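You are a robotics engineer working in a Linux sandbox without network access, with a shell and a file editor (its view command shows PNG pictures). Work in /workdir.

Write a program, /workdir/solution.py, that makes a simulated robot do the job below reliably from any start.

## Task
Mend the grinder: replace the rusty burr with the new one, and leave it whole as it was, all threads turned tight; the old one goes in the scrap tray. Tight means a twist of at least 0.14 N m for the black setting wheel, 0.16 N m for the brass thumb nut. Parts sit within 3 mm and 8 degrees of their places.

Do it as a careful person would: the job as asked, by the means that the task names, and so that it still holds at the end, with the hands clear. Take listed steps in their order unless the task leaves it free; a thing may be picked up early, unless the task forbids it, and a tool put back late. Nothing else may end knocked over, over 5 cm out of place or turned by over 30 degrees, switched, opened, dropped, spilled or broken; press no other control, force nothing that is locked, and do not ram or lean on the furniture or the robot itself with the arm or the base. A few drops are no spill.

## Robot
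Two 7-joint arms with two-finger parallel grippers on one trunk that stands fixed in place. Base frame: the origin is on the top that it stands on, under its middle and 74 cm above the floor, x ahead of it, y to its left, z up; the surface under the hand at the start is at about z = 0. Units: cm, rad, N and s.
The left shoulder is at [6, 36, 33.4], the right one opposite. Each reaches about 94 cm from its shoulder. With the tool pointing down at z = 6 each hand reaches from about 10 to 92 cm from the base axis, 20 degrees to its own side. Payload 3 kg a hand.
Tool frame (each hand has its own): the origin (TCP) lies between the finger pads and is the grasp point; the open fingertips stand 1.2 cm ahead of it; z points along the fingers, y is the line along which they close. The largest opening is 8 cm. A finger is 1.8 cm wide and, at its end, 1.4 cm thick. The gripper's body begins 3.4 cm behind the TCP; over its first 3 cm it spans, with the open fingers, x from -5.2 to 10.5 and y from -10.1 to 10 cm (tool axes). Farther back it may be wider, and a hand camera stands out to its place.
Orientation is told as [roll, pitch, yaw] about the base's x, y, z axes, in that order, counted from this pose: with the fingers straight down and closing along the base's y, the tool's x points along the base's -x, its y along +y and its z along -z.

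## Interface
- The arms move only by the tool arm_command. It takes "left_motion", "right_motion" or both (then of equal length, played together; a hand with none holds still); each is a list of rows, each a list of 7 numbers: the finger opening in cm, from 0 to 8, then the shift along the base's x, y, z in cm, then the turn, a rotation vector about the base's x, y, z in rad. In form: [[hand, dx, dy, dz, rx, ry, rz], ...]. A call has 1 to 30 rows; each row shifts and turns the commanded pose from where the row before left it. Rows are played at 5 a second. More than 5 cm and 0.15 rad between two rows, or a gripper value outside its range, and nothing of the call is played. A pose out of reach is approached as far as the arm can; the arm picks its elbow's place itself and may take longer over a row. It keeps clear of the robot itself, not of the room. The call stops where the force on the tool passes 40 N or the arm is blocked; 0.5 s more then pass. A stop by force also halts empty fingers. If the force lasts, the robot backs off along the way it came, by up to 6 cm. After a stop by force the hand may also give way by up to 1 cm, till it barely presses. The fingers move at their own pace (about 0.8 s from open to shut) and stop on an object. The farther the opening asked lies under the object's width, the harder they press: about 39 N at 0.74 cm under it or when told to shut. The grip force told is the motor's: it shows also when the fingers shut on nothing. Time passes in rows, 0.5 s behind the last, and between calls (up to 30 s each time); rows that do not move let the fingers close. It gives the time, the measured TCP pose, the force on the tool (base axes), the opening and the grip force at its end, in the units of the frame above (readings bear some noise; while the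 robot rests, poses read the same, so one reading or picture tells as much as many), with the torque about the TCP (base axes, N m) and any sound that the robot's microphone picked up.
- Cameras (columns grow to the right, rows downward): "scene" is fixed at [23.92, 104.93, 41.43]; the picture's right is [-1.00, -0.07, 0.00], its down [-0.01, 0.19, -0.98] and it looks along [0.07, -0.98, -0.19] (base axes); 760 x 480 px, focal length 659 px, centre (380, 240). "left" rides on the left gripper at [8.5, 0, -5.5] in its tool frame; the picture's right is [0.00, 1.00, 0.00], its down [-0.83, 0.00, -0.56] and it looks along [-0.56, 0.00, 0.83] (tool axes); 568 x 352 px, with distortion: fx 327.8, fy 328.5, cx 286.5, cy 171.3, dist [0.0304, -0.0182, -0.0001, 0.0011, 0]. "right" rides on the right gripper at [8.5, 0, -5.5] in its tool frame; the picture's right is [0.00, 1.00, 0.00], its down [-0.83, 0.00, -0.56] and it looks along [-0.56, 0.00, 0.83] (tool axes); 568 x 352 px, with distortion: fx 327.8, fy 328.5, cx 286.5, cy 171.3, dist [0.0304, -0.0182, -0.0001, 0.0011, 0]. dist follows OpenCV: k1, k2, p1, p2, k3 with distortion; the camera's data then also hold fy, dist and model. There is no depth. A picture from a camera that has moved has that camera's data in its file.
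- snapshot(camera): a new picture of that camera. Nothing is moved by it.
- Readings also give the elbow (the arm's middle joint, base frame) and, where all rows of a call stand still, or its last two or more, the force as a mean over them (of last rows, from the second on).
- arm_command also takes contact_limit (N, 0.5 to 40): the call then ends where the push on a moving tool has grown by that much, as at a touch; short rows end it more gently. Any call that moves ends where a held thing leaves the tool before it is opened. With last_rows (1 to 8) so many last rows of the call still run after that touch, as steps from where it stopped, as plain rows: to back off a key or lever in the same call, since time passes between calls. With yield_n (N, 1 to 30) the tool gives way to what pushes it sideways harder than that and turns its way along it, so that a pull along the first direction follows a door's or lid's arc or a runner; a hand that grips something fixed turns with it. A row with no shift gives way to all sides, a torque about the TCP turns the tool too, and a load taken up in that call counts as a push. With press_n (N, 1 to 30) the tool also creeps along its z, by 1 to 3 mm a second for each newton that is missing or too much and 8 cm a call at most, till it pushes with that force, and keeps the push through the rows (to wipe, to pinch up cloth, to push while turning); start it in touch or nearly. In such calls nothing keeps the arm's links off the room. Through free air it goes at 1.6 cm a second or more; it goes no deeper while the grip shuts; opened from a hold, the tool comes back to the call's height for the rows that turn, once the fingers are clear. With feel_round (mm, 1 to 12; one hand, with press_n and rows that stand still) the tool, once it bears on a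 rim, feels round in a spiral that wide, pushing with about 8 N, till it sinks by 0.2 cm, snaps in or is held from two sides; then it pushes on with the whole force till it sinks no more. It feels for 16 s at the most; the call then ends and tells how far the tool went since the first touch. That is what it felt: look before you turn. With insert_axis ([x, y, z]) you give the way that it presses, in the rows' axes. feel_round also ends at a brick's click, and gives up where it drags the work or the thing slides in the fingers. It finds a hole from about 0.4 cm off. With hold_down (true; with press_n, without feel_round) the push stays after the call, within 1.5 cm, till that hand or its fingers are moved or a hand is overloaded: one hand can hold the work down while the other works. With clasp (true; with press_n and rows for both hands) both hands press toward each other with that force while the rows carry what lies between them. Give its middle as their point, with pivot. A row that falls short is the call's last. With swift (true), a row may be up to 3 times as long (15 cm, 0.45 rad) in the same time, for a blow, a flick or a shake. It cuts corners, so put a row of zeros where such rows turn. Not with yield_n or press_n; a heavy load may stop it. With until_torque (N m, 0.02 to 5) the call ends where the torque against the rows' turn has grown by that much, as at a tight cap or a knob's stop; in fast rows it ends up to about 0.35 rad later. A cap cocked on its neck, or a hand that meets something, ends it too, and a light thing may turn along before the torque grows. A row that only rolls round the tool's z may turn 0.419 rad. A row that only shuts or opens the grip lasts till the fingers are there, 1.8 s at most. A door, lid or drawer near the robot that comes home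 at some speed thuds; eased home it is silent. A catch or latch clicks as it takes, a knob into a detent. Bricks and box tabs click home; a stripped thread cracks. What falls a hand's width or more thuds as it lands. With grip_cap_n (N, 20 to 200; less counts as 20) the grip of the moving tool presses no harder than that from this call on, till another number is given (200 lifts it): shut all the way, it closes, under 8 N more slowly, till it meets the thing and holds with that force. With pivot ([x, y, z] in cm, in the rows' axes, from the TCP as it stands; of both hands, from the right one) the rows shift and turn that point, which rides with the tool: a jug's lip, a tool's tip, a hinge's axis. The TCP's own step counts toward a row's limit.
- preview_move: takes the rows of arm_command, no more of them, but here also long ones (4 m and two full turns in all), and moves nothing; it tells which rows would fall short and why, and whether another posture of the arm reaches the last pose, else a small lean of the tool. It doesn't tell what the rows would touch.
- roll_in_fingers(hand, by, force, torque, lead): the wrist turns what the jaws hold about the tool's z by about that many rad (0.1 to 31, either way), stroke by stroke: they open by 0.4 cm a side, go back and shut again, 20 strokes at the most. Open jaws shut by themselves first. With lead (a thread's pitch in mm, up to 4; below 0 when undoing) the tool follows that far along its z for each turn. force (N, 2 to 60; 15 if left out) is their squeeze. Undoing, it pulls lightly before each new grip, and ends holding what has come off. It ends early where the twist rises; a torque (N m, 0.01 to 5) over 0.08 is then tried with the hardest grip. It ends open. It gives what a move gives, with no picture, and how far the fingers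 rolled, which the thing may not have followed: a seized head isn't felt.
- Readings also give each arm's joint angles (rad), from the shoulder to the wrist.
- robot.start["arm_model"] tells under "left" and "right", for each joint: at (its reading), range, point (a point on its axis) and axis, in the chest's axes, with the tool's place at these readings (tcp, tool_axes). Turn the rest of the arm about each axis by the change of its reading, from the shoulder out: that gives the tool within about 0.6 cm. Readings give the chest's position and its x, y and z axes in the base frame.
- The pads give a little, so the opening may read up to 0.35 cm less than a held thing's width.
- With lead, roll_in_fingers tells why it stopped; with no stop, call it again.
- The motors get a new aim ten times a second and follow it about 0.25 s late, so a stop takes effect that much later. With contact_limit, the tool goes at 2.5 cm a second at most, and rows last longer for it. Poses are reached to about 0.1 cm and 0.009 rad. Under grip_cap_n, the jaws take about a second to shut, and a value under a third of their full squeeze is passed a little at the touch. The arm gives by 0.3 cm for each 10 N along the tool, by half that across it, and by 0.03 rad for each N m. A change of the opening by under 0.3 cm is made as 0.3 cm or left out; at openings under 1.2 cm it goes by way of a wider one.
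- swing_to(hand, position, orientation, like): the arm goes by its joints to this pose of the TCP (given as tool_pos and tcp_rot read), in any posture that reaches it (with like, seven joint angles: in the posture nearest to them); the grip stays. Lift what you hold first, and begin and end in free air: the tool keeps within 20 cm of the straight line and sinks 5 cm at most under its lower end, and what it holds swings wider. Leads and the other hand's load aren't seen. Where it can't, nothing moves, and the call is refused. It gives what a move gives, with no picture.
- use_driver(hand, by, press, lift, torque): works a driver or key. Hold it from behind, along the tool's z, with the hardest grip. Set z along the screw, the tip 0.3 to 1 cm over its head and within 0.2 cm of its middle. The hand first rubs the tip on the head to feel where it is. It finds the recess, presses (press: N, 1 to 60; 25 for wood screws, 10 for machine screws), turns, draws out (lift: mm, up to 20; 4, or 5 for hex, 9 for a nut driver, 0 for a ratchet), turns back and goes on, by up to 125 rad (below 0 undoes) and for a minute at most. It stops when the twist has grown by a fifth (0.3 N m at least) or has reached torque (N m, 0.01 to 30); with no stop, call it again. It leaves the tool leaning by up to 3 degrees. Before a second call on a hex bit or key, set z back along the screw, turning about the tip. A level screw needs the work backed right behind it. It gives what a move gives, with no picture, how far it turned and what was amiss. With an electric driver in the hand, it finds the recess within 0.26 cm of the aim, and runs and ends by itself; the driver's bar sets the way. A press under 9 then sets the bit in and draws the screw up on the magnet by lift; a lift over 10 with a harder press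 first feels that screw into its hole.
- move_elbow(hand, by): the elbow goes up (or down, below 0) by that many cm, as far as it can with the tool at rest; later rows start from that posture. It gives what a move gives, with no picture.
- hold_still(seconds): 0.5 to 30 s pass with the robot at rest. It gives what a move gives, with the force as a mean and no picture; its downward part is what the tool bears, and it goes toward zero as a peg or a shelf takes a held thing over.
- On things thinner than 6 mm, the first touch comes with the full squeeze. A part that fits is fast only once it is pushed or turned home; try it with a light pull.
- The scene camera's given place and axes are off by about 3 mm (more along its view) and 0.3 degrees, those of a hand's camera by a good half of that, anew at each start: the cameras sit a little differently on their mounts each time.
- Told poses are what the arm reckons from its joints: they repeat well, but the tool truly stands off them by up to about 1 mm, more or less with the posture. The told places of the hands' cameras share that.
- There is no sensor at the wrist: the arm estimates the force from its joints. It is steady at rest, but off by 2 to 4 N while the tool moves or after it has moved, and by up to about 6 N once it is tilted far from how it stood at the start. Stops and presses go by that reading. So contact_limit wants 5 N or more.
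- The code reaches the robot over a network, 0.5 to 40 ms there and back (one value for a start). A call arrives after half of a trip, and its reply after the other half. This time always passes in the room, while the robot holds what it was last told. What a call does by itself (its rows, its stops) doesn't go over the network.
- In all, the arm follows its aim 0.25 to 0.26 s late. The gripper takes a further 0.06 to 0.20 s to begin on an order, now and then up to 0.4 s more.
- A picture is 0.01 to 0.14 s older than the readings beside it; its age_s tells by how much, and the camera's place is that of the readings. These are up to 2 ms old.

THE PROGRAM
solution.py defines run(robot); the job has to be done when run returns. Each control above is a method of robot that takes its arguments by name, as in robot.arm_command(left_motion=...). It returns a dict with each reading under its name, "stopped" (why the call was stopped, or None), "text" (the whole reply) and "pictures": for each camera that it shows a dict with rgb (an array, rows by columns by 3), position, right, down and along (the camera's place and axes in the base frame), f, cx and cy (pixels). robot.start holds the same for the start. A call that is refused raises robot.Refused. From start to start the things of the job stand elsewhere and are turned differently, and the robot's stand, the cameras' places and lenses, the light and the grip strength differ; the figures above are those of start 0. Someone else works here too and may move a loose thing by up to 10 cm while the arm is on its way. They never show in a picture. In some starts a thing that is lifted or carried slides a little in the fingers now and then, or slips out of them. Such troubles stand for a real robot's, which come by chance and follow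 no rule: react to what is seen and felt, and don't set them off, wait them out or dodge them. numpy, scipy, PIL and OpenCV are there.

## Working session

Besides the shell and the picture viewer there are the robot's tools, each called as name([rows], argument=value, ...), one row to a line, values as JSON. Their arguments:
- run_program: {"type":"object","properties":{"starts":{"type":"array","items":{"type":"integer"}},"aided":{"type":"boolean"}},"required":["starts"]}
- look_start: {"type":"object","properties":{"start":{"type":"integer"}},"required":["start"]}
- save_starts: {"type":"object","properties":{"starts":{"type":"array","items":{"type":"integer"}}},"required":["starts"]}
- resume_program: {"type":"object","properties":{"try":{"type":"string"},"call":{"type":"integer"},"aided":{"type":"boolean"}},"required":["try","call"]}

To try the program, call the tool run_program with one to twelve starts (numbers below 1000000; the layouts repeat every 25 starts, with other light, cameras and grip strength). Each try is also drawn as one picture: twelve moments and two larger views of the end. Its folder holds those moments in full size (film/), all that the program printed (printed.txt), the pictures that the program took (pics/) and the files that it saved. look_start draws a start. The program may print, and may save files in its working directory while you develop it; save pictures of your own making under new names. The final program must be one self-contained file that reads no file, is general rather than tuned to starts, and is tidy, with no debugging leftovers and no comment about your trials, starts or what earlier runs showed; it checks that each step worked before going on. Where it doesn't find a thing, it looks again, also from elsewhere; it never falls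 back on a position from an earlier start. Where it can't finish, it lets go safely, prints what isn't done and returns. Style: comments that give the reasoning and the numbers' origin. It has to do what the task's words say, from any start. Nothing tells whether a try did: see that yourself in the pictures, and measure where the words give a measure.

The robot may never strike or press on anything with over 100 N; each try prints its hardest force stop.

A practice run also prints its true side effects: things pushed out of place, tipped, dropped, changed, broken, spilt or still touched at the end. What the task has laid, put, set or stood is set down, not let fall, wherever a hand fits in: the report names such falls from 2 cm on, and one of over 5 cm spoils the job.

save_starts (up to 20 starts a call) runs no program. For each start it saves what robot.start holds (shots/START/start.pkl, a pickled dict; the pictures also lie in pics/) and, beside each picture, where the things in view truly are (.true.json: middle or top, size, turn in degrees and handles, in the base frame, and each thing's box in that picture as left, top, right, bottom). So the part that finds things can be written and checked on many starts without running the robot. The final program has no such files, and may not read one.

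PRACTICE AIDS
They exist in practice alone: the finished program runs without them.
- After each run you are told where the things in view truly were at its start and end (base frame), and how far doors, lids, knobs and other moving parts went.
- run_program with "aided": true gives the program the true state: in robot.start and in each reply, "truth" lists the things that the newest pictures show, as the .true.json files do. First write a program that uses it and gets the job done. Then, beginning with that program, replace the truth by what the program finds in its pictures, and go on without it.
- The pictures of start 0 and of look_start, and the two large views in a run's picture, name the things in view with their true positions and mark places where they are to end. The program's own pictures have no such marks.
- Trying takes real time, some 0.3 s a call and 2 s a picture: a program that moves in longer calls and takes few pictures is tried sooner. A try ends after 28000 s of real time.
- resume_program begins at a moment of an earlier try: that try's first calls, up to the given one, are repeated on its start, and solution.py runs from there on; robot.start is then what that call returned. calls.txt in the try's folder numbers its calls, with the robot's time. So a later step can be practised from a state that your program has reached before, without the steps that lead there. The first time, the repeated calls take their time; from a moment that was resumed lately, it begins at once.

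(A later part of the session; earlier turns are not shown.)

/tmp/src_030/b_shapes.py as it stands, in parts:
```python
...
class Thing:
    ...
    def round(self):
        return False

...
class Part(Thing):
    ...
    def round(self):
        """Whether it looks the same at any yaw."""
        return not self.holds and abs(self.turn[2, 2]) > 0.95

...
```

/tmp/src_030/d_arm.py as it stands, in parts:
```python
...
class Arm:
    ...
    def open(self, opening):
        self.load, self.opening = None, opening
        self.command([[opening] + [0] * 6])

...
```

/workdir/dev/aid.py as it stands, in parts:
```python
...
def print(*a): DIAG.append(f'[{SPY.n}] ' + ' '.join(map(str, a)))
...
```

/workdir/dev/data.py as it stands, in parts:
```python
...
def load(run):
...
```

```bash
cd /workdir; cat > dev/t_twist.py <<'EOF'
import pickle,glob,numpy as np,sys
for run in sorted(sum((glob.glob(f'/workdir/runs/{p}*') for p in sys.argv[2:]),[])):
    try: L=pickle.load(open(run+'/log.pkl','rb'))
    except Exception: continue
    seq=[]
    for a,b in zip(L,L[1:]):
        if a['why'][-3:-1]==['twist','roll'] and sys.argv[1] in a['tag'] and b['call']=='arm_command':
            side='left' if 'left_motion' in a['kw'] else 'right'; ang=-sum(r[6] for r in a['kw'][side+'_motion'])
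            seq.append((ang,a['reply'][side+'_moment'][2]-b['reply'][side+'_moment'][2]))
    if seq: print(run[-12:].strip('/s'),'%.1f'%sum(a for a,_ in seq),' '.join(('L' if a>1.3 else '' if a>.3 else 's')+'%d'%round(100*t) for a,t in seq))
EOF
python3 dev/t_twist.py wheel 027 028 029 031; python3 dev/t_twist.py nut 027 028 029 031
```

```text
027_start50 26.8 L-1 L4 L5 L-1 4 3 -7 -4 1 9 10 33 s4 s31
027_start51 26.1 L2 L3 L3 L0 -3 1 2 -3 -1 5 15 s3 s40 s11 s40
027_start52 26.1 L6 L-2 L-3 L-1 -1 -1 -8 0 6 -1 21 s-2 s25 s3 s28
027_start53 26.1 L1 L1 L2 L2 1 -1 -2 -2 -5 -6 15 s6 s26 s20 s28
027_start55 27.3 L-2 L-4 L4 L2 -3 -4 -2 3 -3 0 9 16 s15 s27 s-4 s33
027_start57 26.1 L-2 L10 L2 L-2 0 -2 3 6 0 2 19 s12 s33 s17 s38
027_start58 29.2 L-2 L-1 L0 L-3 -7 -1 4 -1 -2 -2 9 7 6 26 s9 s27
027_start59 25.6 L-2 L-3 L0 L-13 7 0 -3 -8 -1 4 12 s56 s29
027_start60 25.4 L-1 L4 L-2 L-11 -8 2 1 7 1 -2 25 s34
027_start62 27.8 L-5 L11 s2 s-1 s-3 L-14 0 -11 13 s1 s-1 s-3 4 -2 -13 -7 4 36 s4 s35
027_start63 25.6 L-2 L0 L1 L-3 2 -4 0 0 0 -3 12 s24 s23
028_start45 27.1 L-2 L-2 L3 L12 s-3 s-11 s-2 -2 4 5 14 s0 s2 s-1 7 11 40 s13 s38
028_start46 316.3 L-6 L0 L0 L1 0 0 -7 0 2 0 1 -4 0 1 0 2 0 1 1 1 0 0 -4 1 1 -1 0 1 1 4 0 0 1 -1 L0 L-7 L1 L-2 6 8 0 -1 0 -11 1 -4 1 -6 1 1 3 -3 -5 1 1 0 4 -1 -2 2 1 1 6 0 2 -4 -2 4 L-1 L-1 L0 L1 1 0 0 -1 0 0 -4 1 3 1 1 0 0 2 0 0 0 0 -1 -6 1 -3 0 1 2 -1 1 2 4 -7 L-2 L-3 L-6 L-4 0 -8 -1 0 8 0 1 1 5 -4 0 4 0 2 -3 -5 0 -1 1 2 1 0 1 2 0 0 -1 7 0 0 L-6 L-1 L4 L0 1 3 0 1 1 -3 1 0 -1 -8 1 0 3 1 1 3 5 0 0 0 1 0 0 -4 -8 0 1 0 -12 1 L0 L1 L1 L0 4 0 1 5 -2 0 0 -1 1 -3 1 2 1 1 1 -1 0 1 1 0 1 5 0 5 0 4 -1 0 -3 1
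028_start52 25.6 L2 L1 L-2 L-3 1 2 1 6 0 -3 27 s5 s34
028_start55 25.9 L-3 L-4 L-2 L1 -2 2 2 -2 0 -2 15 s41 s12 s49
028_start59 25.9 L7 L4 L9 L-1 -9 -4 -2 2 0 1 16 s47 s20 s51
029_start64 26.4 L-4 L0 L-3 L-1 2 3 -3 -6 -1 -4 12 s18 s5 s35 s7 s39
029_start65 27.8 L14 s4 s3 s6 L-1 L-2 -18 3 2 -11 0 -1 -2 3 15 s20 s-5 s28 s2 s34
029_start66 26.6 L4 L5 L-2 L-2 5 -3 2 15 s4 s-4 s-3 0 -12 16 s48 s20 s26
029_start67 25.6 L-5 L-5 L-14 L3 0 0 -3 3 0 3 22 s3 s29
029_start68 26.1 L0 L0 L-7 L-1 -2 0 -1 0 -10 6 14 s6 s39 s10 s24
029_start70 26.4 L0 L-1 L7 L0 0 2 -10 13 s7 s-3 s-2 1 2 25 s9 s23
029_start71 25.4 L-4 L6 L-15 L-1 -4 3 -10 5 -5 2 22 s32
029_start77 25.6 L-8 L-8 L-5 L0 -2 -1 -2 -4 -3 -2 29 s-3 s35
029_start85 26.1 L1 L3 L4 L8 -3 -2 0 -1 -4 7 21 s11 s38 s13 s40
031_start105 25.6 L2 L-3 L1 L4 -2 -3 3 -8 -6 -2 19 s45 s24
031_start107 26.1 L3 L0 L0 L0 -5 -3 4 0 0 4 12 s17 s33 s5 s37
031_start108 25.9 L-2 L4 L3 L0 2 5 0 7 -2 3 21 s14 s22 s23
031_start110 26.1 L-3 L-4 L16 s-21 s-5 s-6 -11 11 -7 6 -2 -2 -9 18 s38 s-5 s59
027_start50 39.2 L-2 L-3 L-1 L-2 L-2 L3 -6 0 7 4 -2 0 23 s-7 s25 s1 s29
027_start51 39.7 L-5 L-2 L0 L2 L-3 L4 -2 1 -3 -2 -1 2 14 s32 s21 s13 s17 s-1 s41
027_start52 38.5 L-2 L-1 L-3 L2 L0 L1 -2 -2 -1 -2 -4 3 35 s46
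027_start53 39.0 L-3 L-1 L1 L-1 L-2 L-4 0 -8 0 2 -4 1 17 s28 s17 s29
027_start55 39.7 L0 L0 L1 L-3 L-2 L-2 3 2 -2 2 -1 3 22 s10 s24 s30 s13 s22 s29
027_start57 39.7 L1 L0 L-1 L-4 L6 L2 3 -1 3 -3 -6 5 6 41 s28
027_start58 39.0 L-6 L6 L-2 L4 L-7 L-9 -3 -3 5 0 -4 -3 12 s25 s19 s36
027_start59 39.7 L1 L-2 L2 L-6 L3 L0 1 3 -1 6 8 -3 19 s15 s23 s17 s22 s28 s47
027_start60 39.0 L8 L-1 L-1 L-6 L0 L-1 -4 -1 0 -7 6 0 25 s22 s8 s30
027_start62 40.3 L-6 L5 L6 L-11 L-3 L16 s-1 s-2 s-2 -3 3 7 -3 2 19 s19 s26 s18 s17 s19 s21 s19 s21 s18 s27
027_start63 40.7 L4 L-2 L0 L1 L-3 L3 -1 0 -2 2 2 -4 0 25 s19 s-1 s19 s18 s30
028_start52 38.5 L0 L0 L0 L-1 L1 L-2 1 -2 -2 2 3 3 31 s43
028_start55 38.7 L5 L-5 L2 L0 L-3 L-6 -2 5 1 0 -1 5 25 s9 s35
028_start59 39.2 L3 L-1 L-2 L1 L2 L1 2 -4 -2 2 -2 -1 15 s18 s31 s16 s27
029_start64 40.7 L1 L-6 L5 L-3 L-2 L0 -1 -1 -1 -3 -3 -9 11 15 s22 s15 s27 s15 s28
029_start65 39.2 L-1 L-4 L3 L-3 L-1 L1 0 1 -11 0 6 -2 14 s-7 s16 s25 s25
029_start66 38.5 L-1 L-2 L2 L2 L2 L7 9 -2 3 -3 -7 7 36 s30
029_start67 39.0 L-2 L-2 L-2 L-3 L-1 L2 -3 -1 -7 3 -2 -4 25 s13 s19 s25
029_start68 39.7 L-4 L-2 L2 L-7 L-1 L-1 -1 7 -6 1 -1 -9 21 s27 s3 s12 s5 s19 s32
029_start77 38.7 L-1 L-1 L-1 L-4 L-2 L-4 -3 -2 -5 -1 -4 2 33 s15 s36
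029_start85 38.5 L-8 L-5 L1 L3 L-4 L3 -1 3 -3 2 3 -3 25 s35
031_start105 38.7 L1 L-2 L3 L-2 L2 L-2 2 3 -7 -2 -2 2 23 s31 s32
031_start107 40.7 L-2 L4 L-1 L-5 L-1 L-3 1 1 -3 8 -4 6 11 37 s22 s20 s23 s23 s32
031_start108 40.2 L1 L-1 L-1 L-3 L-3 L-2 2 -2 3 1 -3 -2 29 s15 s18 s7 s16 s23 s23 s12 s32
031_start110 38.5 L4 L-10 L-8 L-7 L2 L-10 -2 4 -3 2 -1 10 27 s43
```

```bash
cd /workdir; ls; wc -l dev/src/*; cat dev/build.sh; cat dev/ed.py
```

```text
__pycache__
dev
pics
runs
shots
solution.py
start0
summary.txt
v
   60 dev/src/a_head.py
  216 dev/src/b_shapes.py
  300 dev/src/c_vision.py
   59 dev/src/cz_table.py
  414 dev/src/d_arm.py
  825 dev/src/e_job.py
 1874 total
#!/bin/bash
# usage: build.sh [extra files]  -> /workdir/solution.py
cd /workdir/dev
cat src/[a-z]*_*.py "$@" > ../solution.py && python3 -m py_compile ../solution.py && wc -l ../solution.py
def sub(f,a,b,n=1):
    s=open(f).read(); assert s.count(a)>=1,(f,a); open(f,'w').write(s.replace(a,b) if n==0 else s.replace(a,b,n))
def between(f,a,b,new):
    s=open(f).read(); i=s.index(a); j=s.index(b,i) if b else len(s); open(f,'w').write(s[:i]+new+s[j:])
A,B,C,T,D,E=['/workdir/dev/src/'+n for n in ('a_head.py','b_shapes.py','c_vision.py','cz_table.py','d_arm.py','e_job.py')]
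```

```bash
cd /workdir; sed -n 1,420p dev/src/e_job.py
```

```text
# ------------------------------------------------------------------------------------------------
# The job
# ------------------------------------------------------------------------------------------------

YAWS = np.arange(24) * TURN / 24
STRAIGHT_DOWN = np.radians(34)  # the lean at which a hand's camera looks straight down
TRIES = 16  # for bringing one part to one place; relays and rightings count too
SEEN = 0.4  # edges suit the right pose by 0.45 to 0.8, and bare table by under 0.35
LUMP = 0.5  # a part scores 0.6 or more as a lump, the table's grain and other things' edges under 0.4
KNOWN = 0.58  # edges and colour together, of a part that is searched for
FOUND = 0.75  # the merit that find() gives a thing in its right place is 0.85 or more


class Job:
    def __init__(self, robot):
        self.robot = robot
        self.arms = [Arm(robot, 'left'), Arm(robot, 'right')]
        self.grinder, self.tray, self.board = Thing('grinder', BODY), Thing('scrap tray', TRAY), Thing('board', BOARD)
        self.parts = make_parts()
        self.nut, self.crank, self.wheel, self.hopper, self.rusty, self.new = self.parts
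        self.table = None
        self.missing = []  # things that are to be searched for
        self.working = None  # the arm that is out over the table
        self.mechanic = None  # the arm that works on the stack from above

    def steps(self):
        stack = [self.nut, self.crank, self.wheel, self.hopper]
        yield 'find the things', self.survey
        for part in stack:
            yield f'take off the {part.name}', lambda part=part: self.bring(part, self.table_poses)
        yield 'put the rusty burr in the tray', lambda: self.bring(self.rusty, self.tray_poses)
        for part in [self.new] + stack[::-1]:
            yield f'put on the {part.name}' + ' tight' * (part.pitch > 0), lambda part=part: self.bring(part, self.shaft_poses)
        yield 'check the work', self.check

    def other(self, arm):
        return self.arms[arm is self.arms[0]]

    # -- where things are

    def restack(self):
        """Make the grinder's shape carry the parts that are on it, and give those their places."""
        self.grinder.shape = BODY
        for part in self.parts:
            if part.mounted:
                self.grinder.shape = self.grinder.shape.carrying(part.shape, part.seat + part.rise)
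                if self.grinder.place is not None:
                    part.stand(self.grinder.place + (part.seat + part.rise) * UP, self.grinder.yaw)

    def things(self, *but):
        """What is known to stand about."""
        away = self.missing + [arm.load for arm in self.arms]
        loose = [part for part in self.parts if not part.mounted and part not in away]
        return [thing for thing in (self.grinder, self.tray, self.board, *loose)
                if thing.place is not None and thing not in but]

    def on_floor(self, spots):
        """The spots, each at the level of what stands there."""
        spots = spots * [1, 1, 0]
        for thing, half, level in ((self.board, 4.6, 0.6), (self.tray, 5.2, 0.4), (self.grinder, 5.5, 7.04)):
            spots[np.abs((spots - thing.place) @ thing.turn)[:, :2].max(1) < half, 2] = level
        return spots

    def room(self, arm, opening, *but, load=None):
        points = np.vstack([thing.world(thing.shape.cloud) for thing in self.things(*but, load)] + [self.table.walls])
        balls = np.vstack([np.pad(points, ((0, 0), (0, 1))), trunk_balls(arm, self.other(arm))])
        return Room(arm, balls, opening, load)

    # -- moving about

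    def travel(self, arm, goal):
        """Take the hand to a pose by a short way that is clear; False if there is none."""
        arm.raise_elbow()
        route = Route(arm, self.room(arm, arm.span if arm.load else arm.opening, load=arm.load), goal)
        for corners in itertools.chain(itertools.islice(route.plain(), 8), itertools.islice(route.winding(), 3)):
            legs = [arm.arc(a, b) for a, b in zip(corners, corners[1:]) if not a.near(b)]
            if legs and not arm.can_play(sum(legs, [])):
                continue
            for leg in legs:
                if not arm.play(leg):
                    raise Lost(f'the {arm.side} arm met something on its way')
                arm.raise_elbow()
            return True
        return False

    def travel_to_best(self, arm, poses, rise):
        """Go to above the first of the poses that can be reached, and give that pose."""
        for pose in poses[:12]:
            above = pose.at_height(rise(pose.tcp[2]))
            if self.travel(arm, above) and arm.can_play(arm.line(pose, 3.0)):
                return pose
        raise NoWay(f'the {arm.side} arm finds no way there')

    def swing(self, arm, stations):
        """Take an empty hand, high up, through stations given as bearing and reach from its shoulder."""
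        for bearing, reach in stations:
            if not self.travel(arm, arm.from_polar(reach, bearing, HIGH + 2, bearing)):
                raise Stuck(f'the {arm.side} arm cannot swing round')

    def rest(self, arm):
        """Swing an arm round, folded, and unfold it with its back to the grinder.

        The shoulder is much broader than deep, so that leaves the other hand the most room.
        """
        away = arm.outward * np.clip(np.pi + arm.outward * arm.bearing(self.grinder.place), 1.6, 2.4)
        ahead = -0.25 * arm.outward
        if abs(arm.reading('joint angles')[2]) > TURN / 4:  # the shoulder has its back to the hand, and would run out of range
            self.swing(arm, [(ahead, 60)])
            arm.stretch_out(ahead, HIGH + 2)
        self.swing(arm, [(ahead, 30), (away, 30)])
        arm.stretch_out(away, HIGH + 2)

    def use(self, arm):
        if arm is not self.working:
            self.rest(self.working)
            self.swing(arm, [(arm.bearing(arm.tcp), 30), (-0.25 * arm.outward, 30)])
            self.working = arm

    # -- choosing how to hold and where to put

    @staticmethod
    def ranked(arm, rated):
        """The usable ones of (merit, pose) pairs, best first; less turning of the wrist breaks ties."""
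        rated = [(merit - 0.15 * abs(pose.yaw - arm.pose.yaw), pose) for merit, pose in rated if merit > -np.inf]
        return [pose for _, pose in sorted(rated, key=lambda pair: -pair[0])]

    def stroke(self, arm, part):
        """The longest range of yaws through which the hand can turn a threaded part."""
        room = self.room(arm, part.opening, self.grinder)
        tcp = self.grinder.place + (part.seat + part.grip) * UP
        yaws = arm.middle_yaw(tcp) + np.linspace(-2.5, 2.5, 51)
        runs, count = ndimage.label([room.clearance(Pose(tcp, yaw)) > 1.0 for yaw in yaws])
        if not count:
            raise NoWay(f'there is no room to turn the {part.name}')
        return yaws[runs == np.argmax(np.bincount(runs)[1:]) + 1][[0, -1]]

    def rate_grasps(self, arm, part, for_shaft):
        """(merit, pose) pairs for gripping a part; for_shaft, only in ways with which it can go on there."""
        if part.mounted and part.pitch:  # best at the beginning of a stroke
            return [(-yaw, Pose(part.place + part.grip * UP, yaw)) for yaw in np.linspace(*self.stroke(arm, part), 5)]
        under = self.grinder if part.mounted else self.board if apart(part.place, self.board.place) < 7 else None
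        # The palm would meet the shaft's top, so a burr goes on and off it in a leaning hand.
        # Otherwise the hand leans only to keep away from something close by.
        leans = [part.lean] if part.mounted or for_shaft else [0.0, -0.3, 0.4, 0.8]
        rated = [] if part.fallen else self.rate_upright(arm, part, self.room(arm, part.opening, part, under), leans)
        if for_shaft:
            at_shaft = None
            for index, (merit, pose) in enumerate(rated):
                if part.holds or at_shaft is None:
                    part.hold(pose)
                    at_shaft = max(merit for merit, _ in self.rate_shaft(arm, part))
                rated[index] = min(merit, at_shaft) + 0.5 * merit, pose
        elif not rated and not part.mounted:
            rated = [(merit - 4, pose) for merit, pose in self.rate_anyhow(arm, part, self.room(arm, part.opening, under))]
        return rated

    @staticmethod
    def rate_upright(arm, part, room, leans):
        """Grasps of an upright part about its axis."""
        rated = []
        for lean, hold in itertools.product(leans, part.holds or YAWS):
            on_board = 0.3 < part.place[2] < 1  # which has a rim
            height = max(part.grip, hand_depth(Pose(UP, 0.0, lean).turn[2]) + 0.25 * on_board)
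            pose = arm.make_pose(part.place + height * UP, part.yaw - hold, lean)
            merit = room.merit(pose) - (3 + 2 * abs(lean)) * (lean != leans[0])
            if part.shape is CRANK:  # best squarely across the bar, with the knob away from the camera
                merit -= 4 * abs(wrap(hold, np.pi)) + 3 * (np.cos(hold) < 0)
            if merit > -np.inf:
                rated.append((merit, pose))
        return rated

    @staticmethod
    def rate_anyhow(arm, part, room, quarters=range(4), skews=(0.0, -0.25, 0.25, -0.5, 0.5)):
        """Grasps of a part as it lies, rated by how far leaning the other way then raises it.

        Gripped across its axis it goes from its side to upright, or from upside down to its side.
        Gripped by its ends it stays as it lies, but can be taken out of a tight place.
        """
        x, y, z = part.turn[:, 2]
        floor = part.world(part.shape.extremes)[:, 2].min()
        rated = []
        for quarter, askew in itertools.product(quarters, skews):
            yaw = np.arctan2(y, x) + quarter * TURN / 4 + askew
            handles = part.handles if quarter % 2 == 0 or abs(z) > 0.95 else [part.shape.corners[0].mean(0) * UP]
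            for handle, lean in itertools.product(handles, np.linspace(*LEANS, 19)):
                turn = Pose(UP, yaw, lean).turn
                tcp = part.world(handle) - 0.4 * turn[:, 2]  # toward the fingertips, where the hand is freer to lean
                lift = max(floor + hand_depth(turn[2]) + 0.15 * (floor > 0.3) - tcp[2], 0)
                pose = arm.make_pose(tcp + lift * UP, yaw, lean)
                merit = room.merit(pose) if lift < 0.35 else -np.inf
                if merit > -np.inf:
                    part.hold(pose)
                    merit -= 8 * max(landing_leans(part)[1][0], 0.2) + 0.5 * abs(lean - 0.3) + 4 * abs(askew) * (abs(z) < 0.95)
                    rated.append((merit, pose))
        return rated

    def seated(self, arm, part, yaw, height):
        """The pose in which the hand holds a part upright on the shaft's line, at that height."""
        lean = part.upright_lean()
        if part.holds:  # the part's own yaw counts, so the hand's follows from it
            ahead = Pose(UP, 0.0, lean).turn @ part.in_hand[1][:, 0]
            yaw = self.grinder.yaw - np.arctan2(ahead[1], ahead[0])
        return arm.make_pose(self.grinder.place + height * UP - Pose(UP, yaw, lean).turn @ part.in_hand[0], yaw, lean)

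    def rate_shaft(self, arm, part):
        room = self.room(arm, part.width + 1, self.grinder, load=part)
        poses = [self.seated(arm, part, yaw, part.seat + part.entry) for yaw in ([0.0] if part.holds else YAWS)]
        return [(min(room.merit(pose), room.merit(pose.shifted((SHAFT_TOP - part.seat - 6) * UP)) if part.lean else np.inf), pose)
                for pose in poses]

    def shaft_poses(self, arm, part):
        return self.ranked(arm, self.rate_shaft(arm, part))

    @staticmethod
    def landing(arm, part, spot, yaw, lean):
        """The pose in which the held part, or else the hand, just comes down to a spot."""
        turn = Pose(UP, yaw, lean).turn
        offset = np.append(turn[:2] @ part.in_hand[0], -max(part.depth(turn[2]), hand_depth(turn[2])))
        return arm.make_pose(spot - offset, yaw, lean)

    def tray_poses(self, arm, part):
        """A leaning hand is low at its back; so near the rim it leans less, and the burr rocks upright."""
        room = self.room(arm, part.width + 1, load=part)
        rated = []
        for lean in {round(np.clip(part.upright_lean(), 0, most), 2) for most in (0.0, 0.3, 0.55)}:
            for yaw in self.tray.yaw + YAWS:
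                pose = self.landing(arm, part, self.tray.place + 0.4 * UP, yaw, lean)
                rated.append((room.merit(pose) + lean, pose))
        return self.ranked(arm, rated)

    def table_poses(self, arm, part, heir=None):
        """Poses that stand a part on free table near the grinder, where the heir can take it up for the shaft."""
        heir = heir or (self.mechanic if not part.lean else arm)
        spots = self.table.cells[ndimage.binary_erosion(self.table.top, iterations=4)]
        away = lambda point: np.hypot(*(spots - point).T[:2])
        scores = 0.5 * np.minimum(self.table.gap(spots), 14) - 0.25 * np.maximum(away(self.grinder.place), 19)
        for user in {arm, heir}:
            scores -= 0.4 * np.maximum(np.abs(away(user.shoulder) - 50) - 12, 0)
        # The gripper is 21 cm long: count room up to 11 cm from all that stands about, and 14 from the robot.
        bounds = [(thing.world(thing.shape.cloud.mean(0)), np.ptp(thing.shape.cloud[:, 0]) / 2, 11) for thing in self.things(part)]
        bounds += [(np.zeros(3), 7, 14)] + [(user.shoulder, 11, 14) for user in self.arms]
        for middle, radius, plenty in bounds:
            scores += np.where(away(middle) > radius + 5, 0.4 * np.minimum(away(middle) - radius, plenty), -np.inf)
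        room, heirs_room = self.room(arm, part.opening, load=part), self.room(heir, part.opening, part)
        leans = np.unique(landing_leans(part)[0][:3 if part.tumbled else 1])
        retraced = heir is arm and abs(part.lean - leans[0]) < 0.1 and not part.tumbled  # taken up as it is put down
        rated, good = [], 0
        for index, lean in itertools.product(peaks(scores, spots, 70, 4.0), leans):
            poses = [self.landing(arm, part, spots[index], yaw, lean) for yaw in YAWS]
            handles = spots[index] + [pose.turn @ part.in_hand[1] @ part.handles[0] for pose in poses]  # the crank's is far out
            poses = self.ranked(arm, [(room.merit(pose), pose) for pose, gap in zip(poses, self.table.gap(handles)) if gap > 4])
            for _ in range(2 if retraced else 4):
                if poses:
                    outlook = 0.0 if retraced else self.outlook(heir, heirs_room, part, poses[0])
                    rated.append((scores[index] + room.merit(poses[0]) + outlook, poses[0]))
                    good += outlook > -4
                    poses = [pose for pose in poses if abs(pose.yaw - poses[0].yaw) > 0.7]
            if good >= 12 * len(leans) or len(rated) >= 150:
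                break
        return self.ranked(arm, rated)

    def outlook(self, arm, room, part, pose):
        """How upright a part that is let go of at a pose ends, and how well an arm could take it up.

        The third best grasp counts, as the robot may refuse some.
        """
        part = replace(part)
        part.follow(pose)
        bonus = 8 * part.tumbled - 3 * part.tilt  # less can be asked of a part that has fallen
        part.come_to_rest(part.place * [1, 1, 0])
        if part.fallen:
            rated = [(merit - 4, pose) for merit, pose in self.rate_anyhow(arm, part, room, (0, 2), (0.0,))]
        else:
            rated = self.rate_upright(arm, part, room, [part.lean])
        return sorted([-25.0] * 3 + [merit for merit, _ in rated])[-3] + bonus - 6 * part.tilt

    def choose(self, part, goal, barred):
        """The arm that takes a part on, its grasps, and where it puts the part.

        If no arm reaches both the part and the goal, one stands it down for the other;
        and a fallen part is stood up first.
        """
        first = self.working if part.lean else self.mechanic
        arms = sorted(self.arms, key=lambda arm: arm is not first)
        for arm in arms if not part.fallen else ():
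            if (arm, 'take') in barred or (arm, 'put') in barred or (goal == self.shaft_poses and not part.lean and arm is not first):
                continue
            grasps = self.ranked(arm, self.rate_grasps(arm, part, goal == self.shaft_poses))
            if grasps:
                part.hold(grasps[0])
                if goal(arm, part):
                    return arm, grasps, goal
        rated = {arm: self.rate_grasps(arm, part, False) for arm in arms if (arm, 'take') not in barred}
        if any(rated.values()):
            arm = max(rated, key=lambda arm: max([-np.inf] + [merit for merit, _ in rated[arm]]) + 3 * (arm is first))
            turn = Pose(UP, 0.0, part.lean).turn
            part.in_hand = -part.grip * turn[2], turn.T  # as it will be held once it stands elsewhere
            heirs = [heir for heir in arms[::-1] if (heir, 'put') not in barred and goal(heir, replace(part, tumbled=False))]
            heir = self.mechanic if self.mechanic in heirs or not heirs else heirs[0]
            return arm, self.ranked(arm, rated[arm]), lambda *how: self.table_poses(*how, heir)
        raise Stuck(f'no hand can get at the {part.name}')

    # -- taking and putting

    def bring(self, part, goal):
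        """Take a part from wherever it is to the goal, starting afresh when something is amiss."""
        barred = set()  # what the robot has refused, though the rough model of the arms allows it
        for _ in range(TRIES):
            try:
                self.recover(barred)
                if self.is_at(part, goal):
                    return
                arm, grasps, target = self.choose(part, goal, barred)
                self.use(arm)
                self.take(arm, part, grasps)
                barred -= {(arm, 'take') for arm in self.arms}
                if target == self.shaft_poses:
                    return self.put_on_shaft(arm, part)
                self.set_down(arm, part, target)
            except Lost as trouble:
                print(f'Trying again: {trouble}.')
                if isinstance(trouble, NoWay):
                    barred.add((self.working, 'put' if self.working.load else 'take'))
                elif trouble.thing and trouble.thing not in self.missing:
                    self.missing.append(trouble.thing)
        raise Stuck(f'the {part.name} did not get there in {TRIES} tries')

    def is_at(self, part, goal):
        """Whether a part, as last seen, stands on the table or lies in the tray, if that is the goal."""
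        if part.mounted or goal == self.shaft_poses:
            return False
        level = self.on_floor(part.place[None])[0, 2]
        return level == 0.4 if goal == self.tray_poses else level < 1 and not part.fallen

    def recover(self, barred):
        """Stand down what the hand still holds, and search for what is missing."""
        arm = self.working
        self.stand_down(arm, self.other(arm) if (arm, 'put') in barred else None)
        if self.missing:
            self.withdraw(arm)
        while self.missing:
            self.search(self.missing[-1])
            self.missing.pop()

    def withdraw(self, arm):
        """Open the fingers and lift them over the parts on the table, or over the stack if they are at it."""
        arm.open(min(max(arm.opening, arm.reading('width') + 1.0, 4.0), 8.0))
        at_shaft = self.grinder.place is not None and apart(arm.tcp, self.grinder.place) < 8 and arm.tcp[2] > self.hopper.seat
        arm.move(arm.pose.at_height(max(arm.pose.tcp[2], SHAFT_TOP + 4.2 if at_shaft else 9.0)), 1.5)

    def stand_down(self, arm, heir=None):
        if arm.load:
            self.draw_off(arm)
            self.set_down(arm, arm.load, lambda *how: self.table_poses(*how, heir))

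    def reach_for(self, arm, part, grasps):
        """Bring the open fingers round a part.  It may be moved at any time, so look till the last."""
        arm.open(part.opening)
        watched = self.grinder if part.mounted else part
        grasp = self.travel_to_best(arm, grasps, lambda z: max(z + 4, SHAFT_TOP + 4.2) if part.mounted else z + 6)
        place, turn = part.place, part.turn
        for rise in (arm.pose.tcp[2] - grasp.tcp[2], 0.0):
            if not rise and not arm.move(pose, 0.5, contact_limit=8) and arm.tcp[2] > pose.tcp[2] + 0.15:
                raise Lost(f'the fingers met something on their way to the {part.name}', part)
            if rise or not part.fallen:  # the fingers may hide a part that lies, and it need not be gripped exactly
                self.see(arm, watched)
            swing = Rotation.from_matrix(part.turn @ turn.T).as_rotvec()[2] * (not part.round)
            pose = Pose(part.place + turn_about(UP, swing) @ (grasp.tcp - place), grasp.yaw + swing, grasp.lean).at_height(grasp.tcp[2])
            if apart(pose.tcp, grasp.tcp) > 1.0 or abs(swing) > 0.25:
                raise Lost(f'the {part.name} has moved')
            if rise:
                arm.move(pose.shifted(rise * UP))
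        arm.settle(pose)

    def take(self, arm, part, grasps):
        self.reach_for(arm, part, grasps)
        part.hold(arm)
        if part.mounted and part.pitch:
            self.unscrew(arm, part)
        else:
            arm.grip(part)
        arm.load = part
        part.hold(arm)
        if not part.tumbled:
            part.in_hand[0][1] = 0.0  # the fingers have centred it
        if part.mounted:
            part.mounted = False
            self.restack()
            self.draw_off(arm)
        else:
            arm.shift(3 * UP)

    def draw_off(self, arm):
        """Lift the load till it is clear of the shaft, gently, for the grinder stands loose."""
        arm.load.follow(arm)
        rise = SHAFT_TOP + 1.3 - arm.load.place[2]
        if rise <= 0 or apart(arm.load.place, self.grinder.place) > 2:
            return
        start = arm.pose
        for count in range(1, 13):
            if arm.move(arm.pose.at_height(start.tcp[2] + rise), 0.5, contact_limit=10):
                return
            # A hole that is a millimetre off catches under the shaft's square: back off and try beside, in a spiral.
            arm.move(start.shifted(0.045 * np.sqrt(count) * heading(2.4 * count)).at_height(arm.tcp[2] - 0.3))
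        raise Stuck(f'the {arm.load.name} sticks on the shaft')

    def set_down(self, arm, part, goal):
        pose = self.travel_to_best(arm, goal(arm, part), lambda z: z + 5)
        if goal == self.tray_poses:
            place = self.tray.place
            self.see(arm, self.tray)
            if apart(place, self.tray.place) > 1.0:
                pose = self.travel_to_best(arm, goal(arm, part), lambda z: z + 5)
        arm.move(pose.shifted(1.5 * UP))
        # Go down by feel, as the part may have slid; a stop well above the floor is tried again.
        up = pose.turn[2]
        beyond = np.clip(part.depth(up) - hand_depth(up) + 0.4, 0.0, 0.5)
        for _ in range(2):
            arm.move(pose.shifted(-beyond * UP), 0.2, contact_limit=6)
            if arm.tcp[2] < pose.tcp[2] + 0.4:
```

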